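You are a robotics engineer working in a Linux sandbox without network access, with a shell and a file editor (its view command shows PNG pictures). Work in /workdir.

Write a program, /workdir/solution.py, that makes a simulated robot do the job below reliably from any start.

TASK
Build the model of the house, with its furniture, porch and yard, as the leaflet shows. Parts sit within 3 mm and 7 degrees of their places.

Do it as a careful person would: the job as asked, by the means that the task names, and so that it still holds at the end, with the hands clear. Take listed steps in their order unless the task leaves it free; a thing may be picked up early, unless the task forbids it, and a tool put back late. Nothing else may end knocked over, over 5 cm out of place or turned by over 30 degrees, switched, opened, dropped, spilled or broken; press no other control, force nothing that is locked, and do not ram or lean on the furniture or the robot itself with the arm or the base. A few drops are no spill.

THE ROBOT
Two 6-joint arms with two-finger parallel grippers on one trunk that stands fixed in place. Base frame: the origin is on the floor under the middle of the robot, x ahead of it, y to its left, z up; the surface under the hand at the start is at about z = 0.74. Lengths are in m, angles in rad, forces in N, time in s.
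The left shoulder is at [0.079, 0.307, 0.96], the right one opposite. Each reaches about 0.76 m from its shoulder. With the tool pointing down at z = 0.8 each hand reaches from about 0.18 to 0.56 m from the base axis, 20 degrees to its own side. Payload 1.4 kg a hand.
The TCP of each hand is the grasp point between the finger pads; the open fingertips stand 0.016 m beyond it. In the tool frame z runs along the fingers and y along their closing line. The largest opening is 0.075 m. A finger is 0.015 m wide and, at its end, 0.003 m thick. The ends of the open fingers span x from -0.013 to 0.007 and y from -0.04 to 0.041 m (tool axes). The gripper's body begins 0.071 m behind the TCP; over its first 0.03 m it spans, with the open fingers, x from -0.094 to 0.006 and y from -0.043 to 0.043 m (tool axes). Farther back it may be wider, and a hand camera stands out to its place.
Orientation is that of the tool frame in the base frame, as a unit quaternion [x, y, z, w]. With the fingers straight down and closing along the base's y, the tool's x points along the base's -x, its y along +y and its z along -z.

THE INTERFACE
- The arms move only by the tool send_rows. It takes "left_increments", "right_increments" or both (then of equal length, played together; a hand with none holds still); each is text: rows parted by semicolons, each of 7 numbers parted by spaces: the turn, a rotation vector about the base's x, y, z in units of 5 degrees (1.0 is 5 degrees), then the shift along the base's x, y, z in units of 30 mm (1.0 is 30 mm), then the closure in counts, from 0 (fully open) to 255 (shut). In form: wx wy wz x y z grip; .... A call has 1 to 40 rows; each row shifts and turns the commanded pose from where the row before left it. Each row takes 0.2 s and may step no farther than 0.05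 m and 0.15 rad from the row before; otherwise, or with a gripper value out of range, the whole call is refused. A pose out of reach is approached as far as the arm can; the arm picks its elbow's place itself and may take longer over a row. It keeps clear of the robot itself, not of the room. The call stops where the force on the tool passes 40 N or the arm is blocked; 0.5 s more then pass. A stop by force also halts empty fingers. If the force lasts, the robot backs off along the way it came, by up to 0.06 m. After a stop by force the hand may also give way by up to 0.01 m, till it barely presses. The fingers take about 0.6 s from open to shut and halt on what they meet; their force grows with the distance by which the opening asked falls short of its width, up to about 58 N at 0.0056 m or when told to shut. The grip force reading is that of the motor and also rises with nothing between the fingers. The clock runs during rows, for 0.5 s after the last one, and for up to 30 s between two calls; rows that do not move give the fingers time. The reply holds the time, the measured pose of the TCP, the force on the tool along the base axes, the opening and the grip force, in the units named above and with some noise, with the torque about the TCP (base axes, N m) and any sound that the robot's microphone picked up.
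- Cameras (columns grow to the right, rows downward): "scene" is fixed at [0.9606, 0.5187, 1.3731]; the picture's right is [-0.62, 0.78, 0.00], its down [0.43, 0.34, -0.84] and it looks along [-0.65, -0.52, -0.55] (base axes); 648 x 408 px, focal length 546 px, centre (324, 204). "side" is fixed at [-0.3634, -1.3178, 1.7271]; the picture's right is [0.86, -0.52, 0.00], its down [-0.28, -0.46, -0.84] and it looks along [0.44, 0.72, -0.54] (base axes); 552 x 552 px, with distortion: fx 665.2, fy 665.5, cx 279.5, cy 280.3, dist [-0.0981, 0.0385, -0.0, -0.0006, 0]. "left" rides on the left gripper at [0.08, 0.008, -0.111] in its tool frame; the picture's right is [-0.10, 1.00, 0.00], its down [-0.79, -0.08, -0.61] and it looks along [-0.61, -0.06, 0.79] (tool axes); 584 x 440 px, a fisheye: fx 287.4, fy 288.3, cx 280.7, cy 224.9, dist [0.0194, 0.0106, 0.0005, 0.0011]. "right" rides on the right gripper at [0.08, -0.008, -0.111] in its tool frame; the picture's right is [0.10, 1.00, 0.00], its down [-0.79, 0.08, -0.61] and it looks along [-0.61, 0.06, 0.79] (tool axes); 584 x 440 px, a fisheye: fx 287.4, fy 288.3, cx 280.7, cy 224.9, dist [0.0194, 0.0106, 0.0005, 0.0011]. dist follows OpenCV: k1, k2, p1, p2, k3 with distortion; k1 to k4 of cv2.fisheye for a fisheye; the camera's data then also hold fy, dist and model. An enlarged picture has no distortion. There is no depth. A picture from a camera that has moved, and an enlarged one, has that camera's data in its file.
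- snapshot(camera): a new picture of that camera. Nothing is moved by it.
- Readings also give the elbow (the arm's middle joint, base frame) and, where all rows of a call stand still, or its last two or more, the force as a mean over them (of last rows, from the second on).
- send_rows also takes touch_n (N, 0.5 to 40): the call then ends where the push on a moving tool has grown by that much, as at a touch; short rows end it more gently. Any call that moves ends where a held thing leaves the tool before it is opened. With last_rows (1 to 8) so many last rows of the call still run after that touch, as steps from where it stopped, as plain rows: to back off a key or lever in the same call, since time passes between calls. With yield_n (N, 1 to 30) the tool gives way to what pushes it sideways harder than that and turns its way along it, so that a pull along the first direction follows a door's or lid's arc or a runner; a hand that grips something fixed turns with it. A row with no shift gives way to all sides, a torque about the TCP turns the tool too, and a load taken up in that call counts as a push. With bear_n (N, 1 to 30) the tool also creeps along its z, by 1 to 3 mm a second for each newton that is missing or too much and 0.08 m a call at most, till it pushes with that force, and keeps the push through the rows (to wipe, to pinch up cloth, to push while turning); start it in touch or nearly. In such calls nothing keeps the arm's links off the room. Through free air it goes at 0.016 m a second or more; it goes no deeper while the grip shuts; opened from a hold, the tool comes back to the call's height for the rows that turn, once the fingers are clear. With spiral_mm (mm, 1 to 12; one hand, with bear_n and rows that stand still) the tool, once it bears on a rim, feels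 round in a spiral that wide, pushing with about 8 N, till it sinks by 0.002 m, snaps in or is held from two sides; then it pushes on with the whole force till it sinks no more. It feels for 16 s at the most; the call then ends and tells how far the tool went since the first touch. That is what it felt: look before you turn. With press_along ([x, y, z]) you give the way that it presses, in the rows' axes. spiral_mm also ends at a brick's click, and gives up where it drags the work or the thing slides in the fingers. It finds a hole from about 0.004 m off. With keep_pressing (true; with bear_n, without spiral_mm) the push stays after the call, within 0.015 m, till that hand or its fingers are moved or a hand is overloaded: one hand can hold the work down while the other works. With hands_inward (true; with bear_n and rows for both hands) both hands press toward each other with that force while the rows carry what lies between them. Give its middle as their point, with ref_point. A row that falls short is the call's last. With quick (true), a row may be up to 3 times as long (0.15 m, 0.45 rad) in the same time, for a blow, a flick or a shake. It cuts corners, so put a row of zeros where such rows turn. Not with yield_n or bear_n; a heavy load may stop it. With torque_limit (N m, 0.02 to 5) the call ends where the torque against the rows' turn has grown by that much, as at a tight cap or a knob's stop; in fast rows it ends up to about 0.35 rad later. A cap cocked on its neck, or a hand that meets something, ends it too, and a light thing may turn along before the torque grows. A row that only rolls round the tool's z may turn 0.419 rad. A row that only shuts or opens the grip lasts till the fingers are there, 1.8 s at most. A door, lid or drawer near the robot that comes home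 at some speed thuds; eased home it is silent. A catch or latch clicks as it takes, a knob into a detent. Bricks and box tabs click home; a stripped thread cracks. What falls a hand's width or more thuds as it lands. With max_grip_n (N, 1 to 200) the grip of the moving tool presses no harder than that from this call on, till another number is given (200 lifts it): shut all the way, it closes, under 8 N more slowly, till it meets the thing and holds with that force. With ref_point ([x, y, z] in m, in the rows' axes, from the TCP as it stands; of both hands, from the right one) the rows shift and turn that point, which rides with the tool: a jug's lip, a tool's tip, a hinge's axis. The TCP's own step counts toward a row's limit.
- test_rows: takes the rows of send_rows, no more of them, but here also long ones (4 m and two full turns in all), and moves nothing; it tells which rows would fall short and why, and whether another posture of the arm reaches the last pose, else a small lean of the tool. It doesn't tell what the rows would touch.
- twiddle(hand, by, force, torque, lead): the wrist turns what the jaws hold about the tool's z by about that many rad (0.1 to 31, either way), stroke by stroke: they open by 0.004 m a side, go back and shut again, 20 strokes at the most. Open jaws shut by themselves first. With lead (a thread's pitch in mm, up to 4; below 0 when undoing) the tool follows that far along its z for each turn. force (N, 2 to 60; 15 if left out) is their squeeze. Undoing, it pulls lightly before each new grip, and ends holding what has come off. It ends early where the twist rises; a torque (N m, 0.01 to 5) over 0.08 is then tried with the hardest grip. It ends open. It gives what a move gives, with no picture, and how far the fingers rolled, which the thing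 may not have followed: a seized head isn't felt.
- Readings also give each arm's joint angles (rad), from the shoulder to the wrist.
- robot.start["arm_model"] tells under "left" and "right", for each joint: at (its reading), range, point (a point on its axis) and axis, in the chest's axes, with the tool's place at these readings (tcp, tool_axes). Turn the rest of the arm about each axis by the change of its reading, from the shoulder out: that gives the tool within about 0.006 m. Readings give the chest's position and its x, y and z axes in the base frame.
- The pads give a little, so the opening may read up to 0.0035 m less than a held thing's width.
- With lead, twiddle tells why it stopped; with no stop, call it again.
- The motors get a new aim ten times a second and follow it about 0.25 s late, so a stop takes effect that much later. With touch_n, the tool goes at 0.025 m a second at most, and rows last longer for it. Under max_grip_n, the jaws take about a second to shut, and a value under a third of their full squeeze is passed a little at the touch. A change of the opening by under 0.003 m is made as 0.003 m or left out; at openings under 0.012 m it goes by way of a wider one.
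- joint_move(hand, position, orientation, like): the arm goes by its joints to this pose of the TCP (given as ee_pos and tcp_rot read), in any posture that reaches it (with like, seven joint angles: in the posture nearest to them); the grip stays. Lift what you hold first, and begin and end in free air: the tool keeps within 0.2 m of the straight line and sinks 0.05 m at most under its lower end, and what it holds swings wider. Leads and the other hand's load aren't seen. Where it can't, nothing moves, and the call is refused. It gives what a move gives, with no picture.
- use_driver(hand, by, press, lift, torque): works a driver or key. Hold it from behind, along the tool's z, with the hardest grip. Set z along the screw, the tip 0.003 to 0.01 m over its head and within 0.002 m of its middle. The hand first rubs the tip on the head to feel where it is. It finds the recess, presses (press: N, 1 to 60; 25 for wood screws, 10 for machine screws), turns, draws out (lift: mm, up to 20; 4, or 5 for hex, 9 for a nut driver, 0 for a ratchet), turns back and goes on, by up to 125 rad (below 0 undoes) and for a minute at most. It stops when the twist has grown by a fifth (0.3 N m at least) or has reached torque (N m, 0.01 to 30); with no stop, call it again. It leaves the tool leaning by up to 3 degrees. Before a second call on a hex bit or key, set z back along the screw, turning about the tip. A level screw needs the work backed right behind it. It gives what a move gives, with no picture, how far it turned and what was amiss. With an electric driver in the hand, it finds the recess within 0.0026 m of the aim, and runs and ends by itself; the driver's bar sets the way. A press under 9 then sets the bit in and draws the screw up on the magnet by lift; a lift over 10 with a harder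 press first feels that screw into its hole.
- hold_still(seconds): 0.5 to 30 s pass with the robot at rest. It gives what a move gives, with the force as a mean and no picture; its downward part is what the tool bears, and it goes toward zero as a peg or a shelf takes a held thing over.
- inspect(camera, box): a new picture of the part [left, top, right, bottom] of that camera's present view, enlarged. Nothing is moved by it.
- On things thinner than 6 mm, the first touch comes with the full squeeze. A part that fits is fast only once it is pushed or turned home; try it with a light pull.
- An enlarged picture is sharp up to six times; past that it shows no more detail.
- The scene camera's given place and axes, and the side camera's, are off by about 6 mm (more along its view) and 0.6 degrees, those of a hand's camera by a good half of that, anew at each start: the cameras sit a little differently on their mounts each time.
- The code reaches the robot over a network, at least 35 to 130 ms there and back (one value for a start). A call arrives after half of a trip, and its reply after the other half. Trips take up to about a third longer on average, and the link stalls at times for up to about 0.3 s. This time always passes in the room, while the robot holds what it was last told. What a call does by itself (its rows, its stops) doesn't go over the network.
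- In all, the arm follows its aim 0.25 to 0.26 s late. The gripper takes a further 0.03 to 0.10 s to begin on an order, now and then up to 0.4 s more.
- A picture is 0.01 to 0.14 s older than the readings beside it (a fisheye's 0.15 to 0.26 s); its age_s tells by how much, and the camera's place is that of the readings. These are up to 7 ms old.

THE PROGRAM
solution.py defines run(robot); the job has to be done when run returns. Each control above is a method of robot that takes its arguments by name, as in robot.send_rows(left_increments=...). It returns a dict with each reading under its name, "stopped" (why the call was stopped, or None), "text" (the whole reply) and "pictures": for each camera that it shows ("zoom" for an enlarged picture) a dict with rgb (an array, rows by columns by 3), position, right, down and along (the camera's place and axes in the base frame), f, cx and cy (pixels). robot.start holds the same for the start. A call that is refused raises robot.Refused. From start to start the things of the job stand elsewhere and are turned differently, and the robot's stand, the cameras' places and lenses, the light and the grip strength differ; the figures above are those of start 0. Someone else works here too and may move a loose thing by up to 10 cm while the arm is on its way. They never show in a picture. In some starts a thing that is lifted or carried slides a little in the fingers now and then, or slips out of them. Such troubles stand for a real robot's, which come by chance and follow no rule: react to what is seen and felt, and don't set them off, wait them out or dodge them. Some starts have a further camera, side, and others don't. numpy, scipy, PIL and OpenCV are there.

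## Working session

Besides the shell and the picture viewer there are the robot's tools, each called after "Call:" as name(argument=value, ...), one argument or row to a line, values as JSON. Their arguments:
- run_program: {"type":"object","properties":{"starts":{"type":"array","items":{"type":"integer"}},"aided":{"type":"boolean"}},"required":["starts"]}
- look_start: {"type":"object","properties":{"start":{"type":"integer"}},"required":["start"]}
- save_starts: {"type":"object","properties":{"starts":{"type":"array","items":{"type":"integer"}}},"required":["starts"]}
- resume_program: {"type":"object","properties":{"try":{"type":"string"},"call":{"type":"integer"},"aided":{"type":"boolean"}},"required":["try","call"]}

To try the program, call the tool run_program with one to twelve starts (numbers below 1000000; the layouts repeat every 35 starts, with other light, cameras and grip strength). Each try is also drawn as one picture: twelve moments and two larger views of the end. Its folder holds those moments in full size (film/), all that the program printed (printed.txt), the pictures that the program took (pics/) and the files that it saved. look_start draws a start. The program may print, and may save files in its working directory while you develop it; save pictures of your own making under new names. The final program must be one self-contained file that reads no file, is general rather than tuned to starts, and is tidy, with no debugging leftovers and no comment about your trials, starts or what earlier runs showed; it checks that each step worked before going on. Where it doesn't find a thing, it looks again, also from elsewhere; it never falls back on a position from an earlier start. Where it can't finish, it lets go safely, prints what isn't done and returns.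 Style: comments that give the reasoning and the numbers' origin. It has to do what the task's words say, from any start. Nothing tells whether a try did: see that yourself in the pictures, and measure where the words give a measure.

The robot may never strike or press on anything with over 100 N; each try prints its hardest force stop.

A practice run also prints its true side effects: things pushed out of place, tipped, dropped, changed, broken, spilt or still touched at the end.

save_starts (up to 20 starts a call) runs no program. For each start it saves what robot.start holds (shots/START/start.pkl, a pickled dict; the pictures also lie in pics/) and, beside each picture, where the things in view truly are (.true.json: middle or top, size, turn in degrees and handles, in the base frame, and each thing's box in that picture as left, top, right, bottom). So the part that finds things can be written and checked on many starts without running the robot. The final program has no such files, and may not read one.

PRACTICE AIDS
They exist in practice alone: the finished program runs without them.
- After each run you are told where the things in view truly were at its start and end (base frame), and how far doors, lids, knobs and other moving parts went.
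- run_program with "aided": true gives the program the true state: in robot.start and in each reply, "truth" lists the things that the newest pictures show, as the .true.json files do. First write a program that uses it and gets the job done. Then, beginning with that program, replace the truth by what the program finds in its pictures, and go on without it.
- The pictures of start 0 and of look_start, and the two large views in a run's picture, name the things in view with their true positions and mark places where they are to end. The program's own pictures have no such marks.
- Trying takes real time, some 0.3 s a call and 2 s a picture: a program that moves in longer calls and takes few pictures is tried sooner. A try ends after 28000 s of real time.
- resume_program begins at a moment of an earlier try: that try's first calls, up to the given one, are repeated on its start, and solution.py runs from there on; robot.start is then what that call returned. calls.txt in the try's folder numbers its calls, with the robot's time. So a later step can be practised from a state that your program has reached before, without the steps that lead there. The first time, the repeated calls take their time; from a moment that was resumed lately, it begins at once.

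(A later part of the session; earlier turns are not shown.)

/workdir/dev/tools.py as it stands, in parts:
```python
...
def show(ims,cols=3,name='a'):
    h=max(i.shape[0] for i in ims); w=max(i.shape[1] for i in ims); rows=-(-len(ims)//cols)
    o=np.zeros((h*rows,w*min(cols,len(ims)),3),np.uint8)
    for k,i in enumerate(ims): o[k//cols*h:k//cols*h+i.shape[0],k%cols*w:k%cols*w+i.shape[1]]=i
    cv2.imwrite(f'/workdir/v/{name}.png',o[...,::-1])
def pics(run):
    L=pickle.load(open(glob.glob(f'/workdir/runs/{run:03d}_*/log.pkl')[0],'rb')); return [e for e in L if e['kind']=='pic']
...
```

```bash
cd /workdir/dev; cat x_exp.py e3.py tools.py h.py t7.py
```

```text
import pickle
class X:
    """experiment helper with calibration against the base"""
    def __init__(s,robot,base):
        s.r=robot; s.base=base; s.log=[]; s.g={h:0 for h in SIDES}; s.cal={}; s.cmd={}; s.read={}
        for h in SIDES:
            T=pose(Rotation.from_quat(robot.start[h+'_tcp_rot']).as_matrix(),robot.start[h+'_ee_pos'])
            s.cmd[h]=T; s.cal[h]=Calibration(SIDES[h],inv(T)@camera_pose(robot.start['pictures'][h]))
        s.note(robot.start)
    def note(s,r,h=None,tag=''):
        s.last={k:v for k,v in r.items() if k!='pictures'}
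        for k in SIDES:
            s.read[k]=pose(Rotation.from_quat(r[k+'_tcp_rot']).as_matrix(),r[k+'_ee_pos']); s.cal[k].follow(joints_for(SIDES[k],s.read[k]))
        if h:
            d=difference(s.read[h],s.cmd[h]); s.log.append(dict(kind='move',h=h,cmd=s.cmd[h].copy(),tag=tag,r=s.last))
            if tag: print(tag,h,'t',r['t'],'err',(d[3:]/MM).round(1),(d[:3]/DEG).round(1),'F',r[h+'_ft_force'],'op',r[h+'_opening'],r[h+'_grip_force'],r['stopped'],[l for l in r['text'].split('\n') if 'reach' in l or 'sound' in l or 'hear' in l])
            if r['stopped'] or np.linalg.norm(d[3:])>8*MM or np.linalg.norm(d[:3])>3*DEG: s.cmd[h]=s.read[h].copy(); print('resync',h)
    def tool(s,h,q=None): c=s.cal[h]; return c.camera(c.q if q is None else q)@inv(getattr(c,'true_mount',c.mount))
    def reading(s,h,T):
        R=T.copy()
        for _ in range(4): R=R@inv(s.tool(h,joints_for(SIDES[h],R)))@T
        return R
    def go(s,h,T,g=None,line=False,tag='',step=0.035,**k):
        if g is not None: s.g[h]=g
        sd=SIDES[h]; R=s.reading(h,T); q0,q1=joints_for(sd,s.cmd[h]),joints_for(sd,R)
        if slack(q1)<-0.03: print('UNREACHABLE',tag,q1); return None
        d=difference(R,s.cmd[h]); n=int(max(1,np.ceil(np.linalg.norm(d[3:])/step),np.ceil(np.abs(q1-q0).sum()/0.13)))
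        P=[nudged(s.cmd[h],d*(i+1)/n) if line else link_frames(sd,q0+(q1-q0)*(i+1)/n)[-1] for i in range(n)]
        while P:
            rows=[]
            for Q in P[:38]:
                d=difference(Q,s.cmd[h]); s.cmd[h]=Q; rows.append(' '.join('%.5f'%v for v in [*(d[:3]/DEG/5),*(d[3:]/.03)])+' %d'%s.g[h])
            P=P[38:]
            if not P and not k: rows+=['0 0 0 0 0 0 %d'%s.g[h]]*3
            r=s.r.send_rows(**{h+'_increments':';'.join(rows)},**k); s.note(r,h,tag)
        return r
    def pic(s,c,at=None,size=None,tag='',learn=True):
        cam=Body(None,np.eye(4))
        if c in SIDES: T,C,_=s.cal[c].predict(); cam.T=T
        else: cam.T=camera_pose(s.r.start['pictures'][c])
        box=None
        if at is not None:
            v=View(s.r.start['pictures'][c],cam); u=v.project(np.array(at)); w=max(size/np.linalg.norm(np.array(at)-cam.T[:3,3])*v.f[0],v.size[0]/6.5)
            lo=np.clip(u-w/2,0,v.size-w); box=[int(a) for a in (*lo,*(lo+w))]
        r=s.r.snapshot(camera=c) if box is None else s.r.inspect(camera=c,box=box)
        p=list(r['pictures'].values())[0]; sup=None
        if box is None and learn and c in SIDES:
            v=View(p,cam); sd=np.sqrt(np.diag(C))[:3].max()/DEG
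            m,cv=fit([(v,s.base)],[],[Prior(cam,T,C)],(30,20,10,5,3) if sd>0.5 else (10,5,3)); sup=(m[0].count,round(m[0].support(),2))
            print('  pic',c,tag,sup,(difference(cam.T,T)/np.r_[[DEG]*3,[MM]*3]).round(2))
            if m[0].count>80 and m[0].support()>.55: s.cal[c].learn(cam.T,cv[cam])
        s.log.append(dict(kind='pic',cam=c,box=box,p=p,tag=tag,r=s.last,truth=r.get('truth'),T={h:s.cal[h].predict()[:2] for h in SIDES},mount={h:s.cal[h].mount for h in SIDES})); return p
    def look(s,h,P,dist,az,el,tag='',roll=0):
        R=rot('z',az)@rot('y',-(90-el-18))@DOWN
        d=rot('z',az)@np.array([np.cos(el*DEG),0,-np.sin(el*DEG)]); R=turn(d*roll*DEG)@R
        return s.go(h,pose(R,np.array(P)-d*dist-R@s.cal[h].mount[:3,3]),tag=tag)
    def calibrate(s):
        c=s.base.T[:3,3]
        for h,specs in (('right',[(0.28,20,70),(0.25,80,60),(0.25,-10,70),(0.25,40,40),(0.3,60,45)]),('left',[(0.28,-45,60),(0.25,-85,60),(0.25,-10,55),(0.25,-50,40),(0.34,-70,40)])):
            for sp in specs:
                if s.look(h,c,*sp): s.pic(h,tag='cal')
            s.go(h,down((0.28,0.33*SIDES[h],0.96),0,10))
    def save(s): pickle.dump(s.log,open('log.pkl','wb'))
def down(p,yaw=0,pitch=0,roll=0): return pose(rot('z',yaw)@rot('y',-pitch)@rot('x',roll)@DOWN,p)
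def run(robot):
    x=X(robot,Body(base_shape(),pose(rot('z',-90),(0.345,-0.05,0.771))))
    x.calibrate()
    # left gripper seen from the side by the right camera
    first=True
    for yaw,g in [(0,0),(-90,0),(-90,128),(-90,255),(-135,0),(45,0)]:
        P=np.array((0.34,0.08,0.92))
        x.go('left',down(P,yaw),g=g,tag='pose'); x.pic('left',tag='own')
        x.pic('left',apply(x.tool('left'),(0,0,-0.0)),0.13,tag='ownz')
        if first: x.look('right',P+(0,0,0.02),0.30,88,8,tag='look'); first=False
        x.pic('right',tag='grip'); x.pic('right',P+(0,0,0.03),0.14,tag='gripz')
        if g==0: x.pic('right',P+(0,0,0.11),0.30,tag='gripw')
    x.go('left',down((0.28,0.33,0.96),0,10),g=0)
    for g in (255,128,0):
        x.go('right',down((0.36,-0.05,0.9),30),g=g); x.pic('right',tag='own'); x.pic('right',apply(x.tool('right'),(0,0,0)),0.13,tag='ownz')
    x.save()
import pickle,json,glob,sys
np.set_printoptions(precision=3,suppress=True,linewidth=160)
def campose(p):
    R=np.c_[p['right'],p['down'],p['along']]; u,_,v=np.linalg.svd(R); return pose(u@v,p['position'])
def draw(view,bodies,others=None,scale=2,crop=None,col=(255,0,255),sp=3):
    im=cv2.resize(view.rgb,None,fx=scale,fy=scale,interpolation=cv2.INTER_CUBIC)
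    for b in bodies:
        P,_=visible_edges(view,b,bodies if others is None else others,sp)
        for u in (view.project(apply(b.T,P))+.5)*scale-.5: cv2.circle(im,tuple(np.round(u*16).astype(int)),12,col,-1,cv2.LINE_AA,4)
    if crop is not None: im=im[int(crop[1]*scale):int(crop[3]*scale),int(crop[0]*scale):int(crop[2]*scale)]
    return im
def show(ims,cols=3,name='a'):
    h=max(i.shape[0] for i in ims); w=max(i.shape[1] for i in ims); rows=-(-len(ims)//cols)
    o=np.zeros((h*rows,w*min(cols,len(ims)),3),np.uint8)
    for k,i in enumerate(ims): o[k//cols*h:k//cols*h+i.shape[0],k%cols*w:k%cols*w+i.shape[1]]=i
    cv2.imwrite(f'/workdir/v/{name}.png',o[...,::-1])
def pics(run):
    L=pickle.load(open(glob.glob(f'/workdir/runs/{run:03d}_*/log.pkl')[0],'rb')); return [e for e in L if e['kind']=='pic']
def d6(d): return np.r_[d[:3]/DEG,d[3:]/MM].round(2)
def ortho(view,T,ur,vr,S=6,grid=10,gain=1.0):
    """picture of the plane z=0 of frame T; u = x right, v = y up; mm"""
    u=np.arange(ur[0],ur[1],1/S); v=np.arange(vr[1],vr[0],-1/S); U,V=np.meshgrid(u,v)
    px=view.project(apply(T,np.stack([U,V,0*U],-1)*MM)).astype(np.float32)
    im=cv2.remap(view.rgb,px,None,cv2.INTER_CUBIC); im=(255*(im/255.)**(1/gain)).astype(np.uint8); o=im.copy()
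    for a in range(-300,300,grid):
        if ur[0]<=a<ur[1]: x=int(round((a-ur[0])*S)); cv2.line(o,(x,0),(x,o.shape[0]),(0,255,255),1); cv2.putText(im,str(a),(x+2,12),0,.4,(255,255,0),1); cv2.putText(o,str(a),(x+2,12),0,.4,(255,255,0),1)
        if vr[0]<a<=vr[1]: y=int(round((vr[1]-a)*S)); cv2.line(o,(0,y),(o.shape[1],y),(0,255,255),1); cv2.putText(im,str(a),(2,y-2),0,.4,(255,255,0),1); cv2.putText(o,str(a),(2,y-2),0,.4,(255,255,0),1)
    return cv2.addWeighted(im,.7,o,.3,0)
def vw(e):
    return View(e['p'],Body(None,e['T'][e['cam']][0].copy() if e['cam'] in e['T'] else camera_pose(e['p'])))
def frame(u,v,o=(0,0,0)): return pose(np.c_[u,v,np.cross(u,v)],np.array(o)*MM)
def edge_shift(shape,P,A):
    a,b=shape.edges[:,0],shape.edges[:,1]; d=b-a; L2=(d*d).sum(1)
    t=np.clip(((P[:,None]-a)*d).sum(2)/L2,0,1); D=a+t[...,None]*d-P[:,None]
    c=np.linalg.norm(D,axis=2)+(np.abs(A@unit(d).T)<.98)*1.0
    k=c.argmin(1); D=D[np.arange(len(P)),k]; D[c.min(1)>.3*MM]=0; return D
def pfit(build,params,free,items,priors,others=(),reaches=(12,8,5,3,3),psd=2.0,select=None):
    """items: (view, body, key); build(params,key)->Shape; fits params (mm) with poses"""
    p0=dict(params); fb=list(dict.fromkeys(p.body for p in priors)); slot={b:slice(6*i,6*i+6) for i,b in enumerate(fb)}; n=6*len(fb); N=n+len(free)
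    keys=set(k for _,_,k in items if k is not None)
    for reach in reaches:
        S={k:build(params,k) for k in keys}; SP={k:[build({**params,f:params[f]+.05},k) for f in free] for k in keys}
        M=[]
        for v,b,k in items:
            if k is not None: b.shape=S[k]
        for v,b,k in items:
            m=Matches(v,b,others(v,b) if callable(others) else others,reach,4)
            if m.count:
                if select is not None and k is not None: m.strength=m.strength*select(m.points)[:,None]
                A=visible_edges(v,b,others(v,b) if callable(others) else others,4)[1]
                m.D=np.stack([edge_shift(s,m.points,A)/.05 for s in SP[k]],2) if k is not None and free else np.zeros((m.count,3,len(free))); M.append(m)
        for blur in np.geomspace(max(reach/2,1.5),max(reach/5,1),5):
            H=np.zeros((N,N)); g=np.zeros(N)
            for m in M:
                r,w,Jb,Jc=m.terms(blur); w=np.sqrt(w*min(1,150/m.count))/max(.5*blur,.5); J=np.zeros((m.count,N))
                if m.body in slot: J[:,slot[m.body]]+=Jb
                if m.view.camera in slot: J[:,slot[m.view.camera]]+=Jc
                J[:,n:]=np.einsum('ij,ijk->ik',Jb[:,3:]@m.body.T[:3,:3],m.D); J*=w[:,None]; H+=J.T@J; g+=J.T@(r*w)
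            for p in priors:
                r,Jb,Ja=p.terms(); J=np.zeros((6,N)); J[:,slot[p.body]]+=Jb
                if p.anchor in slot: J[:,slot[p.anchor]]+=Ja
                H+=J.T@J; g+=J.T@r
            for i,f in enumerate(free): H[n+i,n+i]+=1/psd**2; g[n+i]+=(params[f]-p0[f])/psd**2
            st=-np.linalg.solve(H,g)
            for b in fb: b.T=nudged(b.T,st[slot[b]])
            for i,f in enumerate(free): params[f]+=st[n+i]
            for m in M: m.points=m.points+m.D@st[n:]
    for v,b,k in items:
        if k is not None: b.shape=build(params,k)
    sd=np.sqrt(np.diag(np.linalg.inv(H)))[n:]
    print(' '.join('%s=%.2f(%.1f)'%(f,params[f],s) for f,s in zip(free,sd))); print('support',[round(m.support(),2) for m in M])
    return params
for f in ['a_geom','b_parts','c_fit','d_arm','tools']: exec(open('/workdir/dev/'+f+'.py').read())
exec(open('h.py').read())
HS=[-16,-14,-3,8,25,42,52,64]
P=dict(xf0=5,xf=6.7,xf2=7,i0=0,i1=2.8,tip=-16)
for i,(xb,tf,tb) in enumerate([(-3,2,2),(-6,3,3),(-14.5,5.5,5.5),(-24,9,9),(-41,15,14),(-61,22,20),(-90,26,25),(-92,27,26)]): P.update({f'xb{i}':xb,f'tf{i}':tf,f'tb{i}':tb})
def build(p,op):
    S=[]
    for s in (-1,1):
        def sec(i):
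            h=p['tip'] if i==0 else HS[i]; t0=p['i0']+(p['i1']-p['i0'])*(h+16)/80; xf=p['xf0'] if i==0 else p['xf']+(p['xf2']-p['xf'])*(h+14)/78
            return [(x,s*(op/2+t),-h) for x,t in ((xf,t0),(xf,p[f'tf{i}']),(p[f'xb{i}'],p[f'tb{i}']),(p[f'xb{i}'],t0))]
        S+=[Solid(sec(i)+sec(i+1)) for i in range(len(HS)-1)]
    return Shape(S)
E=pics(8); items=[];pri=[];hands={}
ref={h:Body(None,E[-1]['mount'][h].copy()) for h in SIDES}   # camera in the tool frame
for h in SIDES: pri.append(Prior(ref[h],ref[h].T,spread(.35,3)))
ref['left'].T[0,3]-=3.6*MM
for e in E:
    if e['tag']=='ownz':
        h=e['cam']; op=round(e['r'][h+'_opening']/MM,1); items.append((View(e['p'],ref[h]),Body(None,np.eye(4)),op))
    if e['tag']=='gripz':
        tool=e['T']['left'][0]@inv(ref['left'].T); cam=Body(None,inv(tool)@e['T']['right'][0]); op=round(e['r']['left_opening']/MM,1)
        pri.append(Prior(cam,inv(e['T']['left'][0])@e['T']['right'][0],spread(.2,1.5),ref['left'])); items.append((View(e['p'],cam),Body(None,np.eye(4)),op))
free=[k for k in P if k not in ('xf','tip') and not k.endswith('7')]
pfit(build,P,free,items,pri,reaches=(20,14,10,6,4,3),select=lambda p:p[:,2]>-0.055)
for h in SIDES: print(h,d6(difference(ref[h].T,E[-1]['mount'][h])))
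show([draw(v,[b],scale=1) for v,b,k in [items[i] for i in (0,1,3,6,12,14)]])
```

View /workdir/start0/pics/000_scene.png

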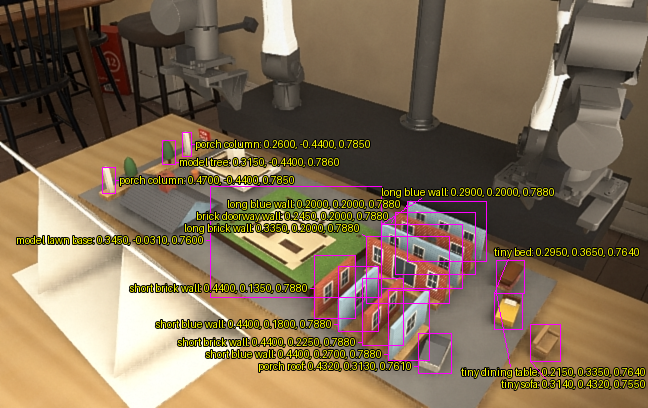

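View /workdir/v/mos.png

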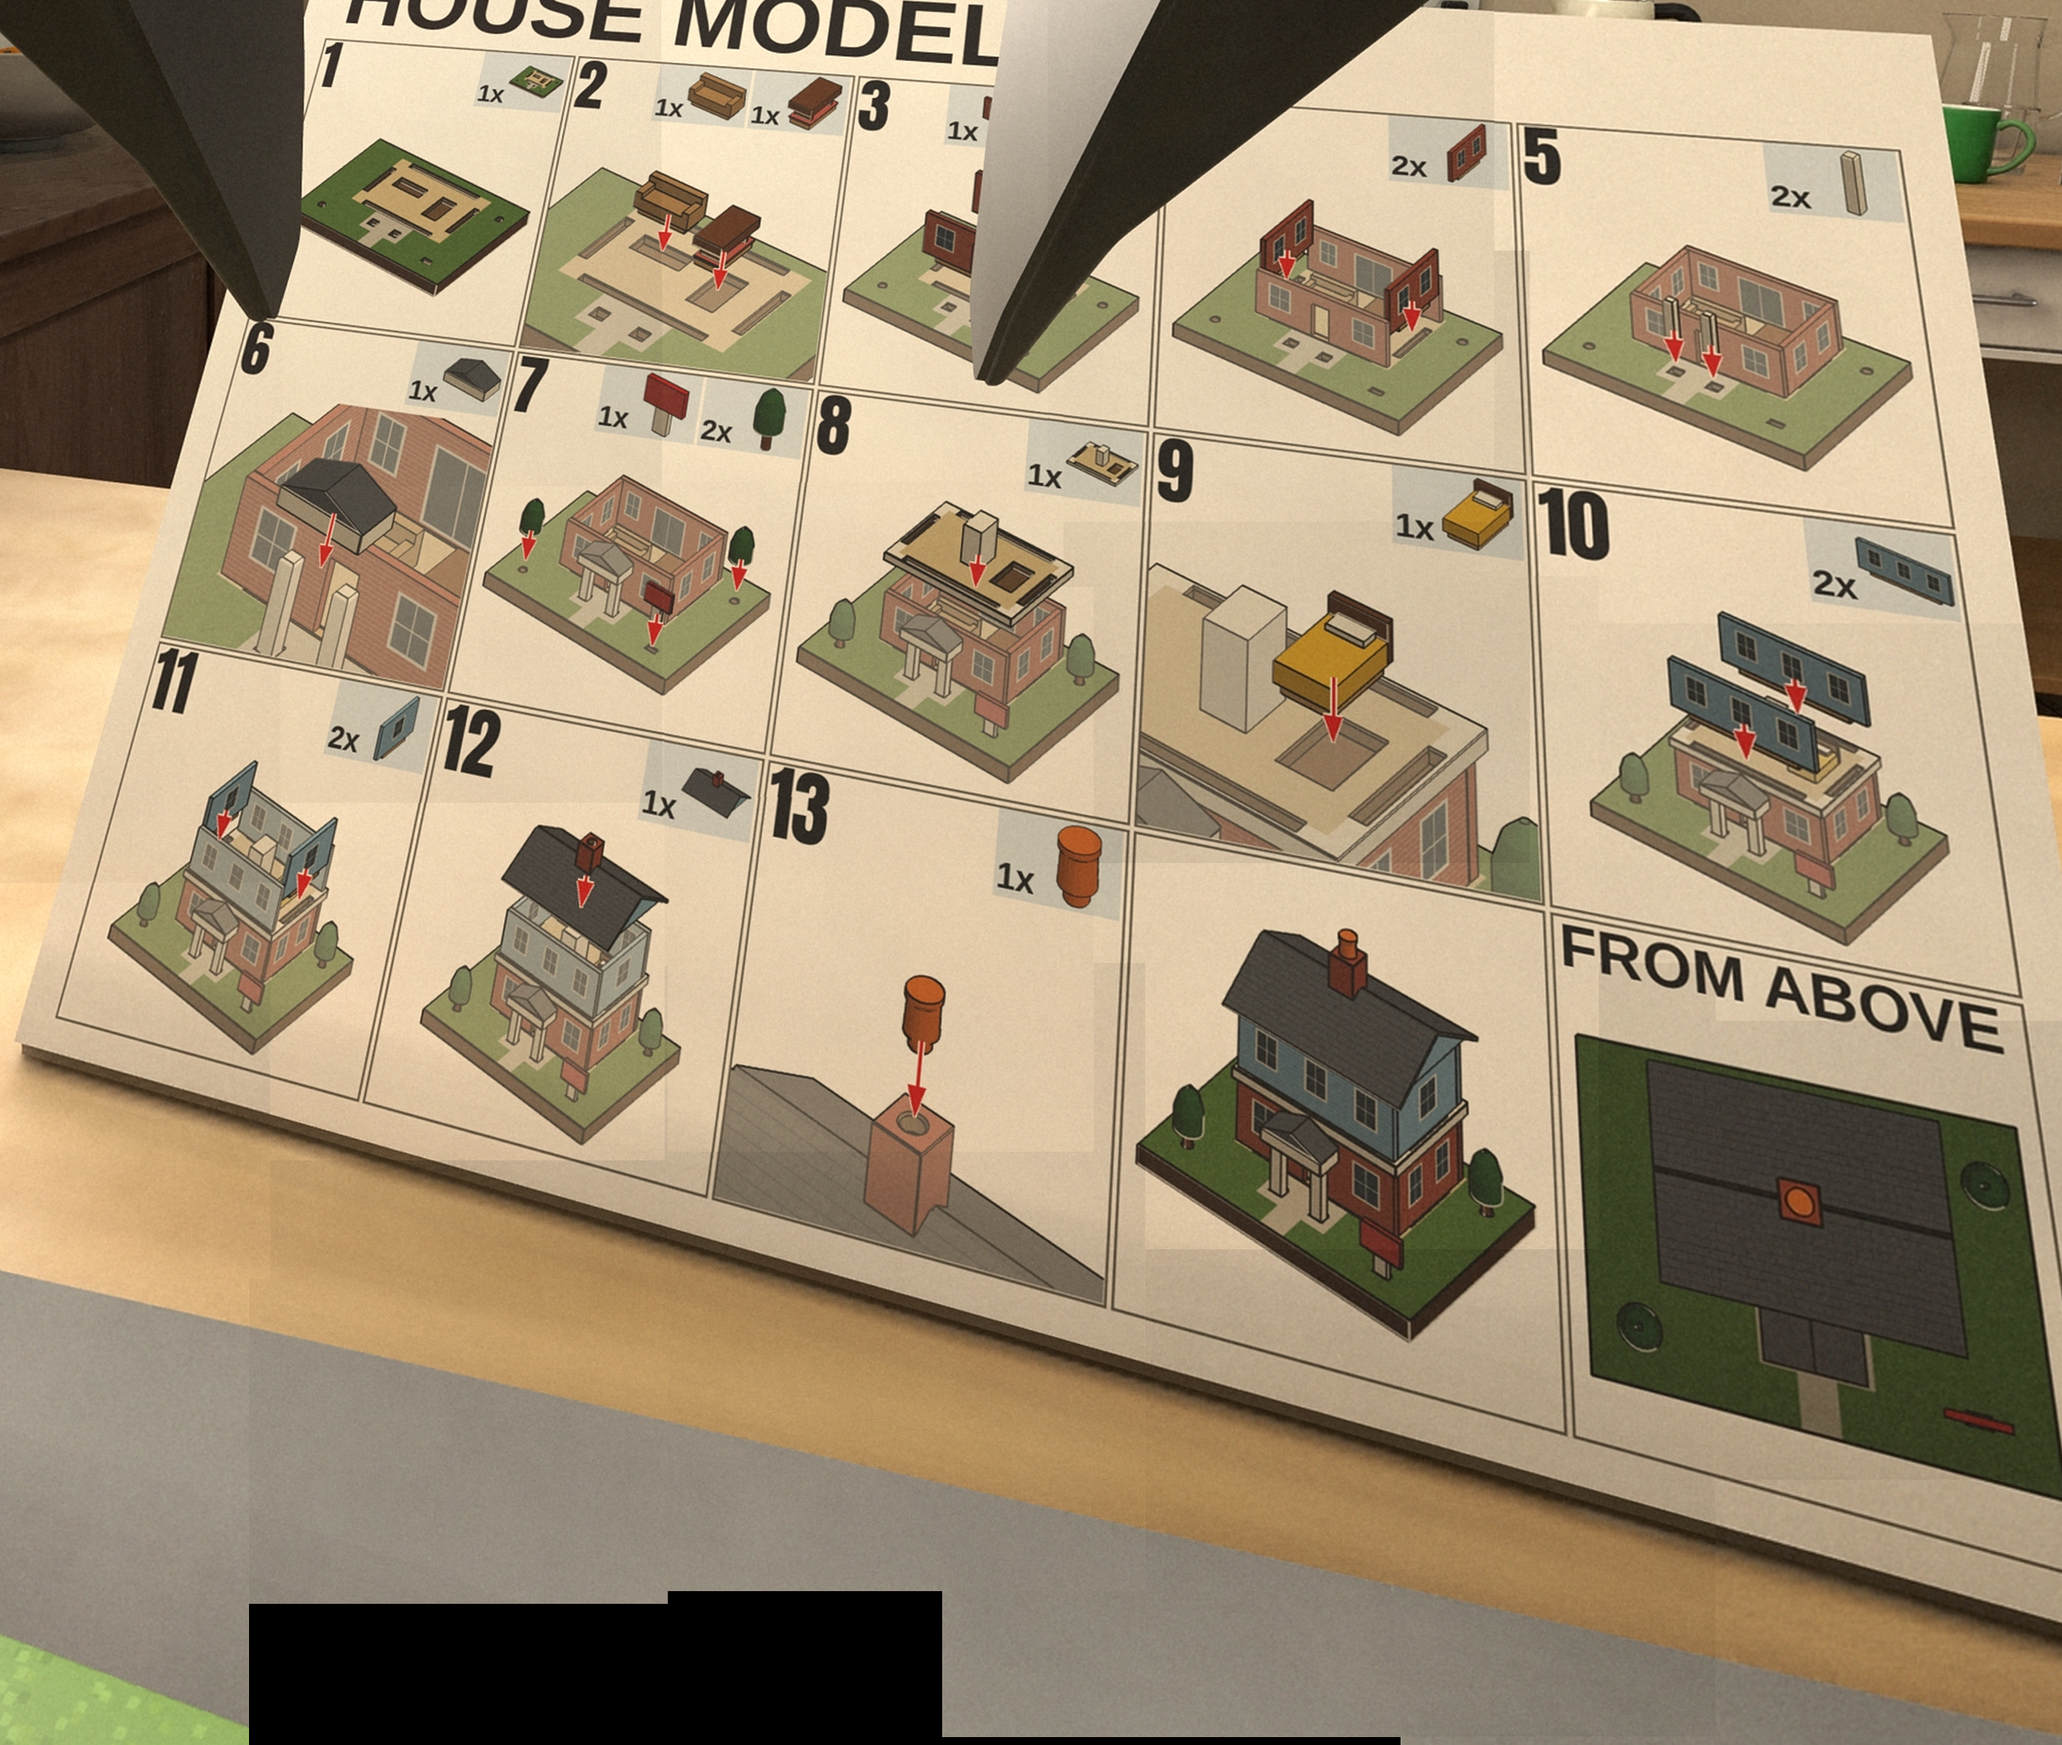

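```bash
cd /workdir/dev; cat > t8.py <<'E'
exec(open('h.py').read())
E=pics(7)
for i,e in enumerate(E): print(i,e['cam'],e['tag'],e['box'],e['p']['rgb'].shape[:2],end=' | ')
print()
for t in json.load(open(glob.glob('/workdir/shots/1/pics/*scene.true.json')[0])): print(t)
E
python3 t8.py | cut -c1-3000; ls /workdir/shots/1/pics; cat e2.py
```

```text
0 right base None (440, 584) | 1 right base None (440, 584) | 2 right base None (440, 584) | 3 right base None (440, 584) | 4 right floor None (440, 584) | 5 right floorz (np.float64(154.39171877401418), np.float64(52.90365528775379), np.float64(384.3917187740142), np.float64(225.4036552877538)) (584, 584) | 6 right floor None (440, 584) | 7 right floorz (np.float64(161.59167969298335), np.float64(53.42226584274462), np.float64(391.59167969298335), np.float64(225.92226584274462)) (584, 584) | 8 right floor None (440, 584) | 9 right floorz (np.float64(167.72586026676044), np.float64(37.33359021784416), np.float64(397.72586026676044), np.float64(209.83359021784418)) (584, 584) | 10 right roof None (440, 584) | 11 right roofz (np.float64(128.7781348206076), np.float64(54.87565505163343), np.float64(358.7781348206076), np.float64(227.37565505163343)) (584, 584) | 12 right roof None (440, 584) | 13 right roofz (np.float64(105.98772646021072), np.float64(42.910830116856346), np.float64(335.98772646021075), np.float64(215.41083011685635)) (584, 584) | 14 right roof None (440, 584) | 15 right roofz (np.float64(160.97264796553293), np.float64(47.83053674812692), np.float64(390.97264796553293), np.float64(220.33053674812692)) (584, 584) | 16 right roof None (440, 584) | 17 right roofz (np.float64(135.52519142157826), np.float64(42.34238671107232), np.float64(365.52519142157826), np.float64(214.84238671107232)) (584, 584) | 18 right sign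 None (440, 584) | 19 right signz (np.float64(148.26950620183652), np.float64(30.74963889247408), np.float64(318.2695062018365), np.float64(158.24963889247408)) (584, 584) | 20 right sign None (440, 584) | 21 right signz (np.float64(185.85129546493448), np.float64(27.289886017663264), np.float64(355.8512954649345), np.float64(154.78988601766326)) (584, 584) | 22 right sign None (440, 584) | 23 right signz (np.float64(142.3139785391536), np.float64(51.72841249788392), np.float64(312.3139785391536), np.float64(179.22841249788394)) (584, 584) | 24 right tree None (440, 584) | 25 right treez (np.float64(152.12684232675574), np.float64(30.879444798096557), np.float64(322.12684232675576), np.float64(158.37944479809656)) (584, 584) | 26 right tree None (440, 584) | 27 right treez (np.float64(207.21159654006038), np.float64(27.100042034240033), np.float64(377.2115965400604), np.float64(154.60004203424003)) (584, 584) | 28 right col None (440, 584) | 29 right colz (np.float64(151.34642073320927), np.float64(29.768402810419218), np.float64(321.34642073320924), np.float64(157.26840281041922)) (584, 584) | 30 right col None (440, 584) | 31 right colz (np.float64(200.02606465701672), np.float64(25.77055951167941), np.float64(370.0260646570167), np.float64(153.2705595116794)) (584, 584) | 32 left base None (440, 584) | 33 left base None (440, 584) | 34 left base None (440, 584) | 35 left base None (440, 584) | 36 left long None (440, 584) | 37 left longz (np.float64(161.95188150544055), np.float64(42.29143636772213), np.float64(421.951881
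time_s
things
000_left.json
000_left.png
000_left.true.json
000_right.json
000_right.png
000_right.true.json
000_scene.json
000_scene.png
000_scene.true.json
000_side.json
000_side.png
000_side.true.json
def run(robot):
    x=X(robot)
    def views(h,name,P,specs,w):
        for dist,az,el in specs:
            T=lookpose(h,P,dist,az,el)
            if not ok(h,T) or T[2,3]<0.865: print('skip',name,dist,az,el,ik(h,T),T[:3,3]); continue
            x.go(h,T,step=0.04,tag=name); x.still(h,0.5); x.pic(h,tag=name)
            if w: x.pic(h,zbox(pix(x,h,P,(0,15)),w),tag=name+'z')
    h='right'
    views(h,'base',(0.345,-0.05,0.77),[(0.26,30,70),(0.25,80,60),(0.25,-10,70),(0.25,40,45)],0)
    views(h,'floor',(0.24,-0.30,0.77),[(0.24,0,85),(0.24,70,55),(0.24,-70,55)],230)
    views(h,'roof',(0.41,-0.31,0.78),[(0.24,0,80),(0.25,0,45),(0.25,-75,45),(0.25,75,45)],230)
    views(h,'sign',(0.24,-0.44,0.785),[(0.22,-80,40),(0.2,-30,55),(0.22,-110,50)],170)
    views(h,'tree',(0.345,-0.45,0.785),[(0.22,-70,40),(0.2,0,55)],170)
    views(h,'col',(0.44,-0.44,0.785),[(0.22,-70,40),(0.2,-10,50)],170)
    views(h,'pot',(0.325,-0.31,0.76),[(0.22,-70,50),(0.22,70,50)],100)
    x.go(h,down((0.3,-0.35,0.97),0))
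    h='left'
    views(h,'base',(0.345,-0.05,0.77),[(0.26,-45,60),(0.25,-80,60),(0.25,-10,55),(0.25,-50,45)],0)
    views(h,'long',(0.27,0.2,0.79),[(0.24,-20,80),(0.25,-80,45),(0.24,30,50),(0.24,-30,50)],260)
    views(h,'short',(0.44,0.2,0.79),[(0.24,-20,70),(0.25,-75,45),(0.24,45,50),(0.24,0,45)],260)
    for n,P in [('table',(0.239,0.363,0.764)),('sofa',(0.326,0.317,0.764)),('bed',(0.409,0.365,0.764)),('porch',(0.511,0.358,0.761))]:
        views(h,n,P,[(0.24,0,65),(0.24,70,45),(0.24,-70,45)],110)
    # the left gripper, seen by the right camera
    for yaw,g in [(0,0),(-90,0),(-90,255),(-135,128)]:
        TL=down((0.36,0.10,0.93),yaw)
        x.go('left',TL,g=g); x.still('left',1); x.pic('left',tag='own')
        x.pic('left',(160,130,420,325),tag='ownz')
        T=lookpose('right',(0.36,0.10,1.0),0.34,85,8)
        print(ok('right',T),ik('right',T),T[:3,3])
        if yaw==0: x.go('right',T); x.still('right',1)
        x.pic('right',tag='grip'); x.pic('right',(180,0,380,267),tag='gripz')
    x.save()
```

```bash
cd /workdir/dev; cat > t8.py <<'E'
exec(open('h.py').read())
E=pics(7)
print([(i,e['tag']) for i,e in enumerate(E) if e['box'] is not None])
show([E[i]['p']['rgb'] for i in (5,7,9,11,13,15)])
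show([E[i]['p']['rgb'] for i in (19,21,25,27,29,31)],name='b')
E
python3 t8.py | cut -c1-3000; python3 -c "
import json
for t in json.load(open('/workdir/shots/1/pics/000_scene.true.json'))['things']: print(t)"
```

```text
[(5, 'floorz'), (7, 'floorz'), (9, 'floorz'), (11, 'roofz'), (13, 'roofz'), (15, 'roofz'), (17, 'roofz'), (19, 'signz'), (21, 'signz'), (23, 'signz'), (25, 'treez'), (27, 'treez'), (29, 'colz'), (31, 'colz'), (37, 'longz'), (39, 'longz'), (41, 'longz'), (43, 'longz'), (45, 'shortz'), (47, 'shortz'), (49, 'shortz'), (51, 'shortz'), (53, 'tablez'), (55, 'tablez'), (57, 'sofaz'), (59, 'sofaz'), (61, 'sofaz'), (63, 'bedz'), (65, 'bedz'), (67, 'bedz'), (69, 'porchz'), (71, 'porchz'), (73, 'porchz'), (75, 'ownz'), (77, 'gripz'), (79, 'ownz'), (81, 'gripz'), (83, 'ownz'), (85, 'gripz'), (87, 'ownz'), (89, 'gripz')]
{'name': 'model lawn base', 'centre': [0.345, -0.05, 0.76], 'size': [0.26, 0.2, 0.022], 'yaw': -90.0, 'tilt': 0, 'foot_top_z': [0.749, 0.771], 'box': [257, 209, 398, 305]}
{'name': 'brick doorway wall', 'centre': [0.245, 0.2, 0.788], 'size': [0.15, 0.006, 0.07], 'yaw': -90.0, 'tilt': 0, 'foot_top_z': [0.753, 0.823], 'box': [419, 203, 499, 226]}
{'name': 'long brick wall', 'centre': [0.335, 0.2, 0.788], 'size': [0.15, 0.006, 0.07], 'yaw': -90.0, 'tilt': 0, 'foot_top_z': [0.753, 0.823], 'box': [420, 236, 505, 266]}
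{'name': 'short brick wall', 'centre': [0.44, 0.135, 0.788], 'size': [0.096, 0.006, 0.07], 'yaw': 0.0, 'tilt': 0, 'foot_top_z': [0.753, 0.823], 'box': [424, 261, 434, 325]}
{'name': 'short brick wall', 'centre': [0.44, 0.225, 0.788], 'size': [0.096, 0.006, 0.07], 'yaw': 0.0, 'tilt': 0, 'foot_top_z': [0.753, 0.823], 'box': [472, 265, 488, 331]}
{'name': 'long blue wall', 'centre': [0.2, 0.2, 0.788], 'size': [0.15, 0.006, 0.07], 'yaw': -90.0, 'tilt': 0, 'foot_top_z': [0.753, 0.823], 'box': [419, 187, 497, 214]}
{'name': 'long blue wall', 'centre': [0.29, 0.2, 0.788], 'size': [0.15, 0.006, 0.07], 'yaw': -90.0, 'tilt': 0, 'foot_top_z': [0.753, 0.823], 'box': [420, 219, 502, 242]}
{'name': 'short blue wall', 'centre': [0.44, 0.18, 0.788], 'size': [0.096, 0.006, 0.07], 'yaw': 0.0, 'tilt': 0, 'foot_top_z': [0.753, 0.823], 'box': [448, 263, 460, 328]}
{'name': 'short blue wall', 'centre': [0.44, 0.27, 0.788], 'size': [0.096, 0.006, 0.07], 'yaw': 0.0, 'tilt': 0, 'foot_top_z': [0.753, 0.823], 'box': [496, 268, 515, 333]}
{'name': 'tiny dining table', 'centre': [0.239, 0.363, 0.764], 'size': [0.026, 0.05, 0.03], 'yaw': -140.0, 'tilt': 0, 'foot_top_z': [0.749, 0.778], 'box': [523, 218, 551, 243]}
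{'name': 'tiny sofa', 'centre': [0.326, 0.317, 0.764], 'size': [0.05, 0.024, 0.03], 'yaw': -44.0, 'tilt': 0, 'foot_top_z': [0.749, 0.778], 'box': [506, 250, 533, 275]}
{'name': 'tiny bed', 'centre': [0.409, 0.365, 0.764], 'size': [0.028, 0.049, 0.03], 'yaw': 16.0, 'tilt': 0, 'foot_top_z': [0.749, 0.778], 'box': [536, 287, 571, 311]}
{'name': 'porch column', 'centre': [0.47, -0.44, 0.785], 'size': [0.01, 0.01, 0.064], 'yaw': -90.0, 'tilt': 0, 'foot_top_z': [0.753, 0.817], 'box': [106, 266, 122, 289]}
{'name': 'porch column', 'centre': [0.26, -0.44, 0.785], 'size': [0.01, 0.01, 0.064], 'yaw': -90.0, 'tilt': 0, 'foot_top_z': [0.753, 0.817], 'box': [147, 187, 159, 210]}
{'name': 'porch roof', 'centre': [0.511, 0.358, 0.761], 'size': [0.058, 0.03, 0.025], 'yaw': -127.0, 'tilt': 0, 'foot_top_z': [0.749, 0.774], 'box': [537, 334, 578, 369]}
{'name': 'model tree', 'centre': [0.369, -0.461, 0.782], 'size': [0.026, 0.026, 0.066], 'yaw': -140.0, 'tilt': 0, 'foot_top_z': [0.749, 0.815], 'box': [117, 226, 133, 247]}
```

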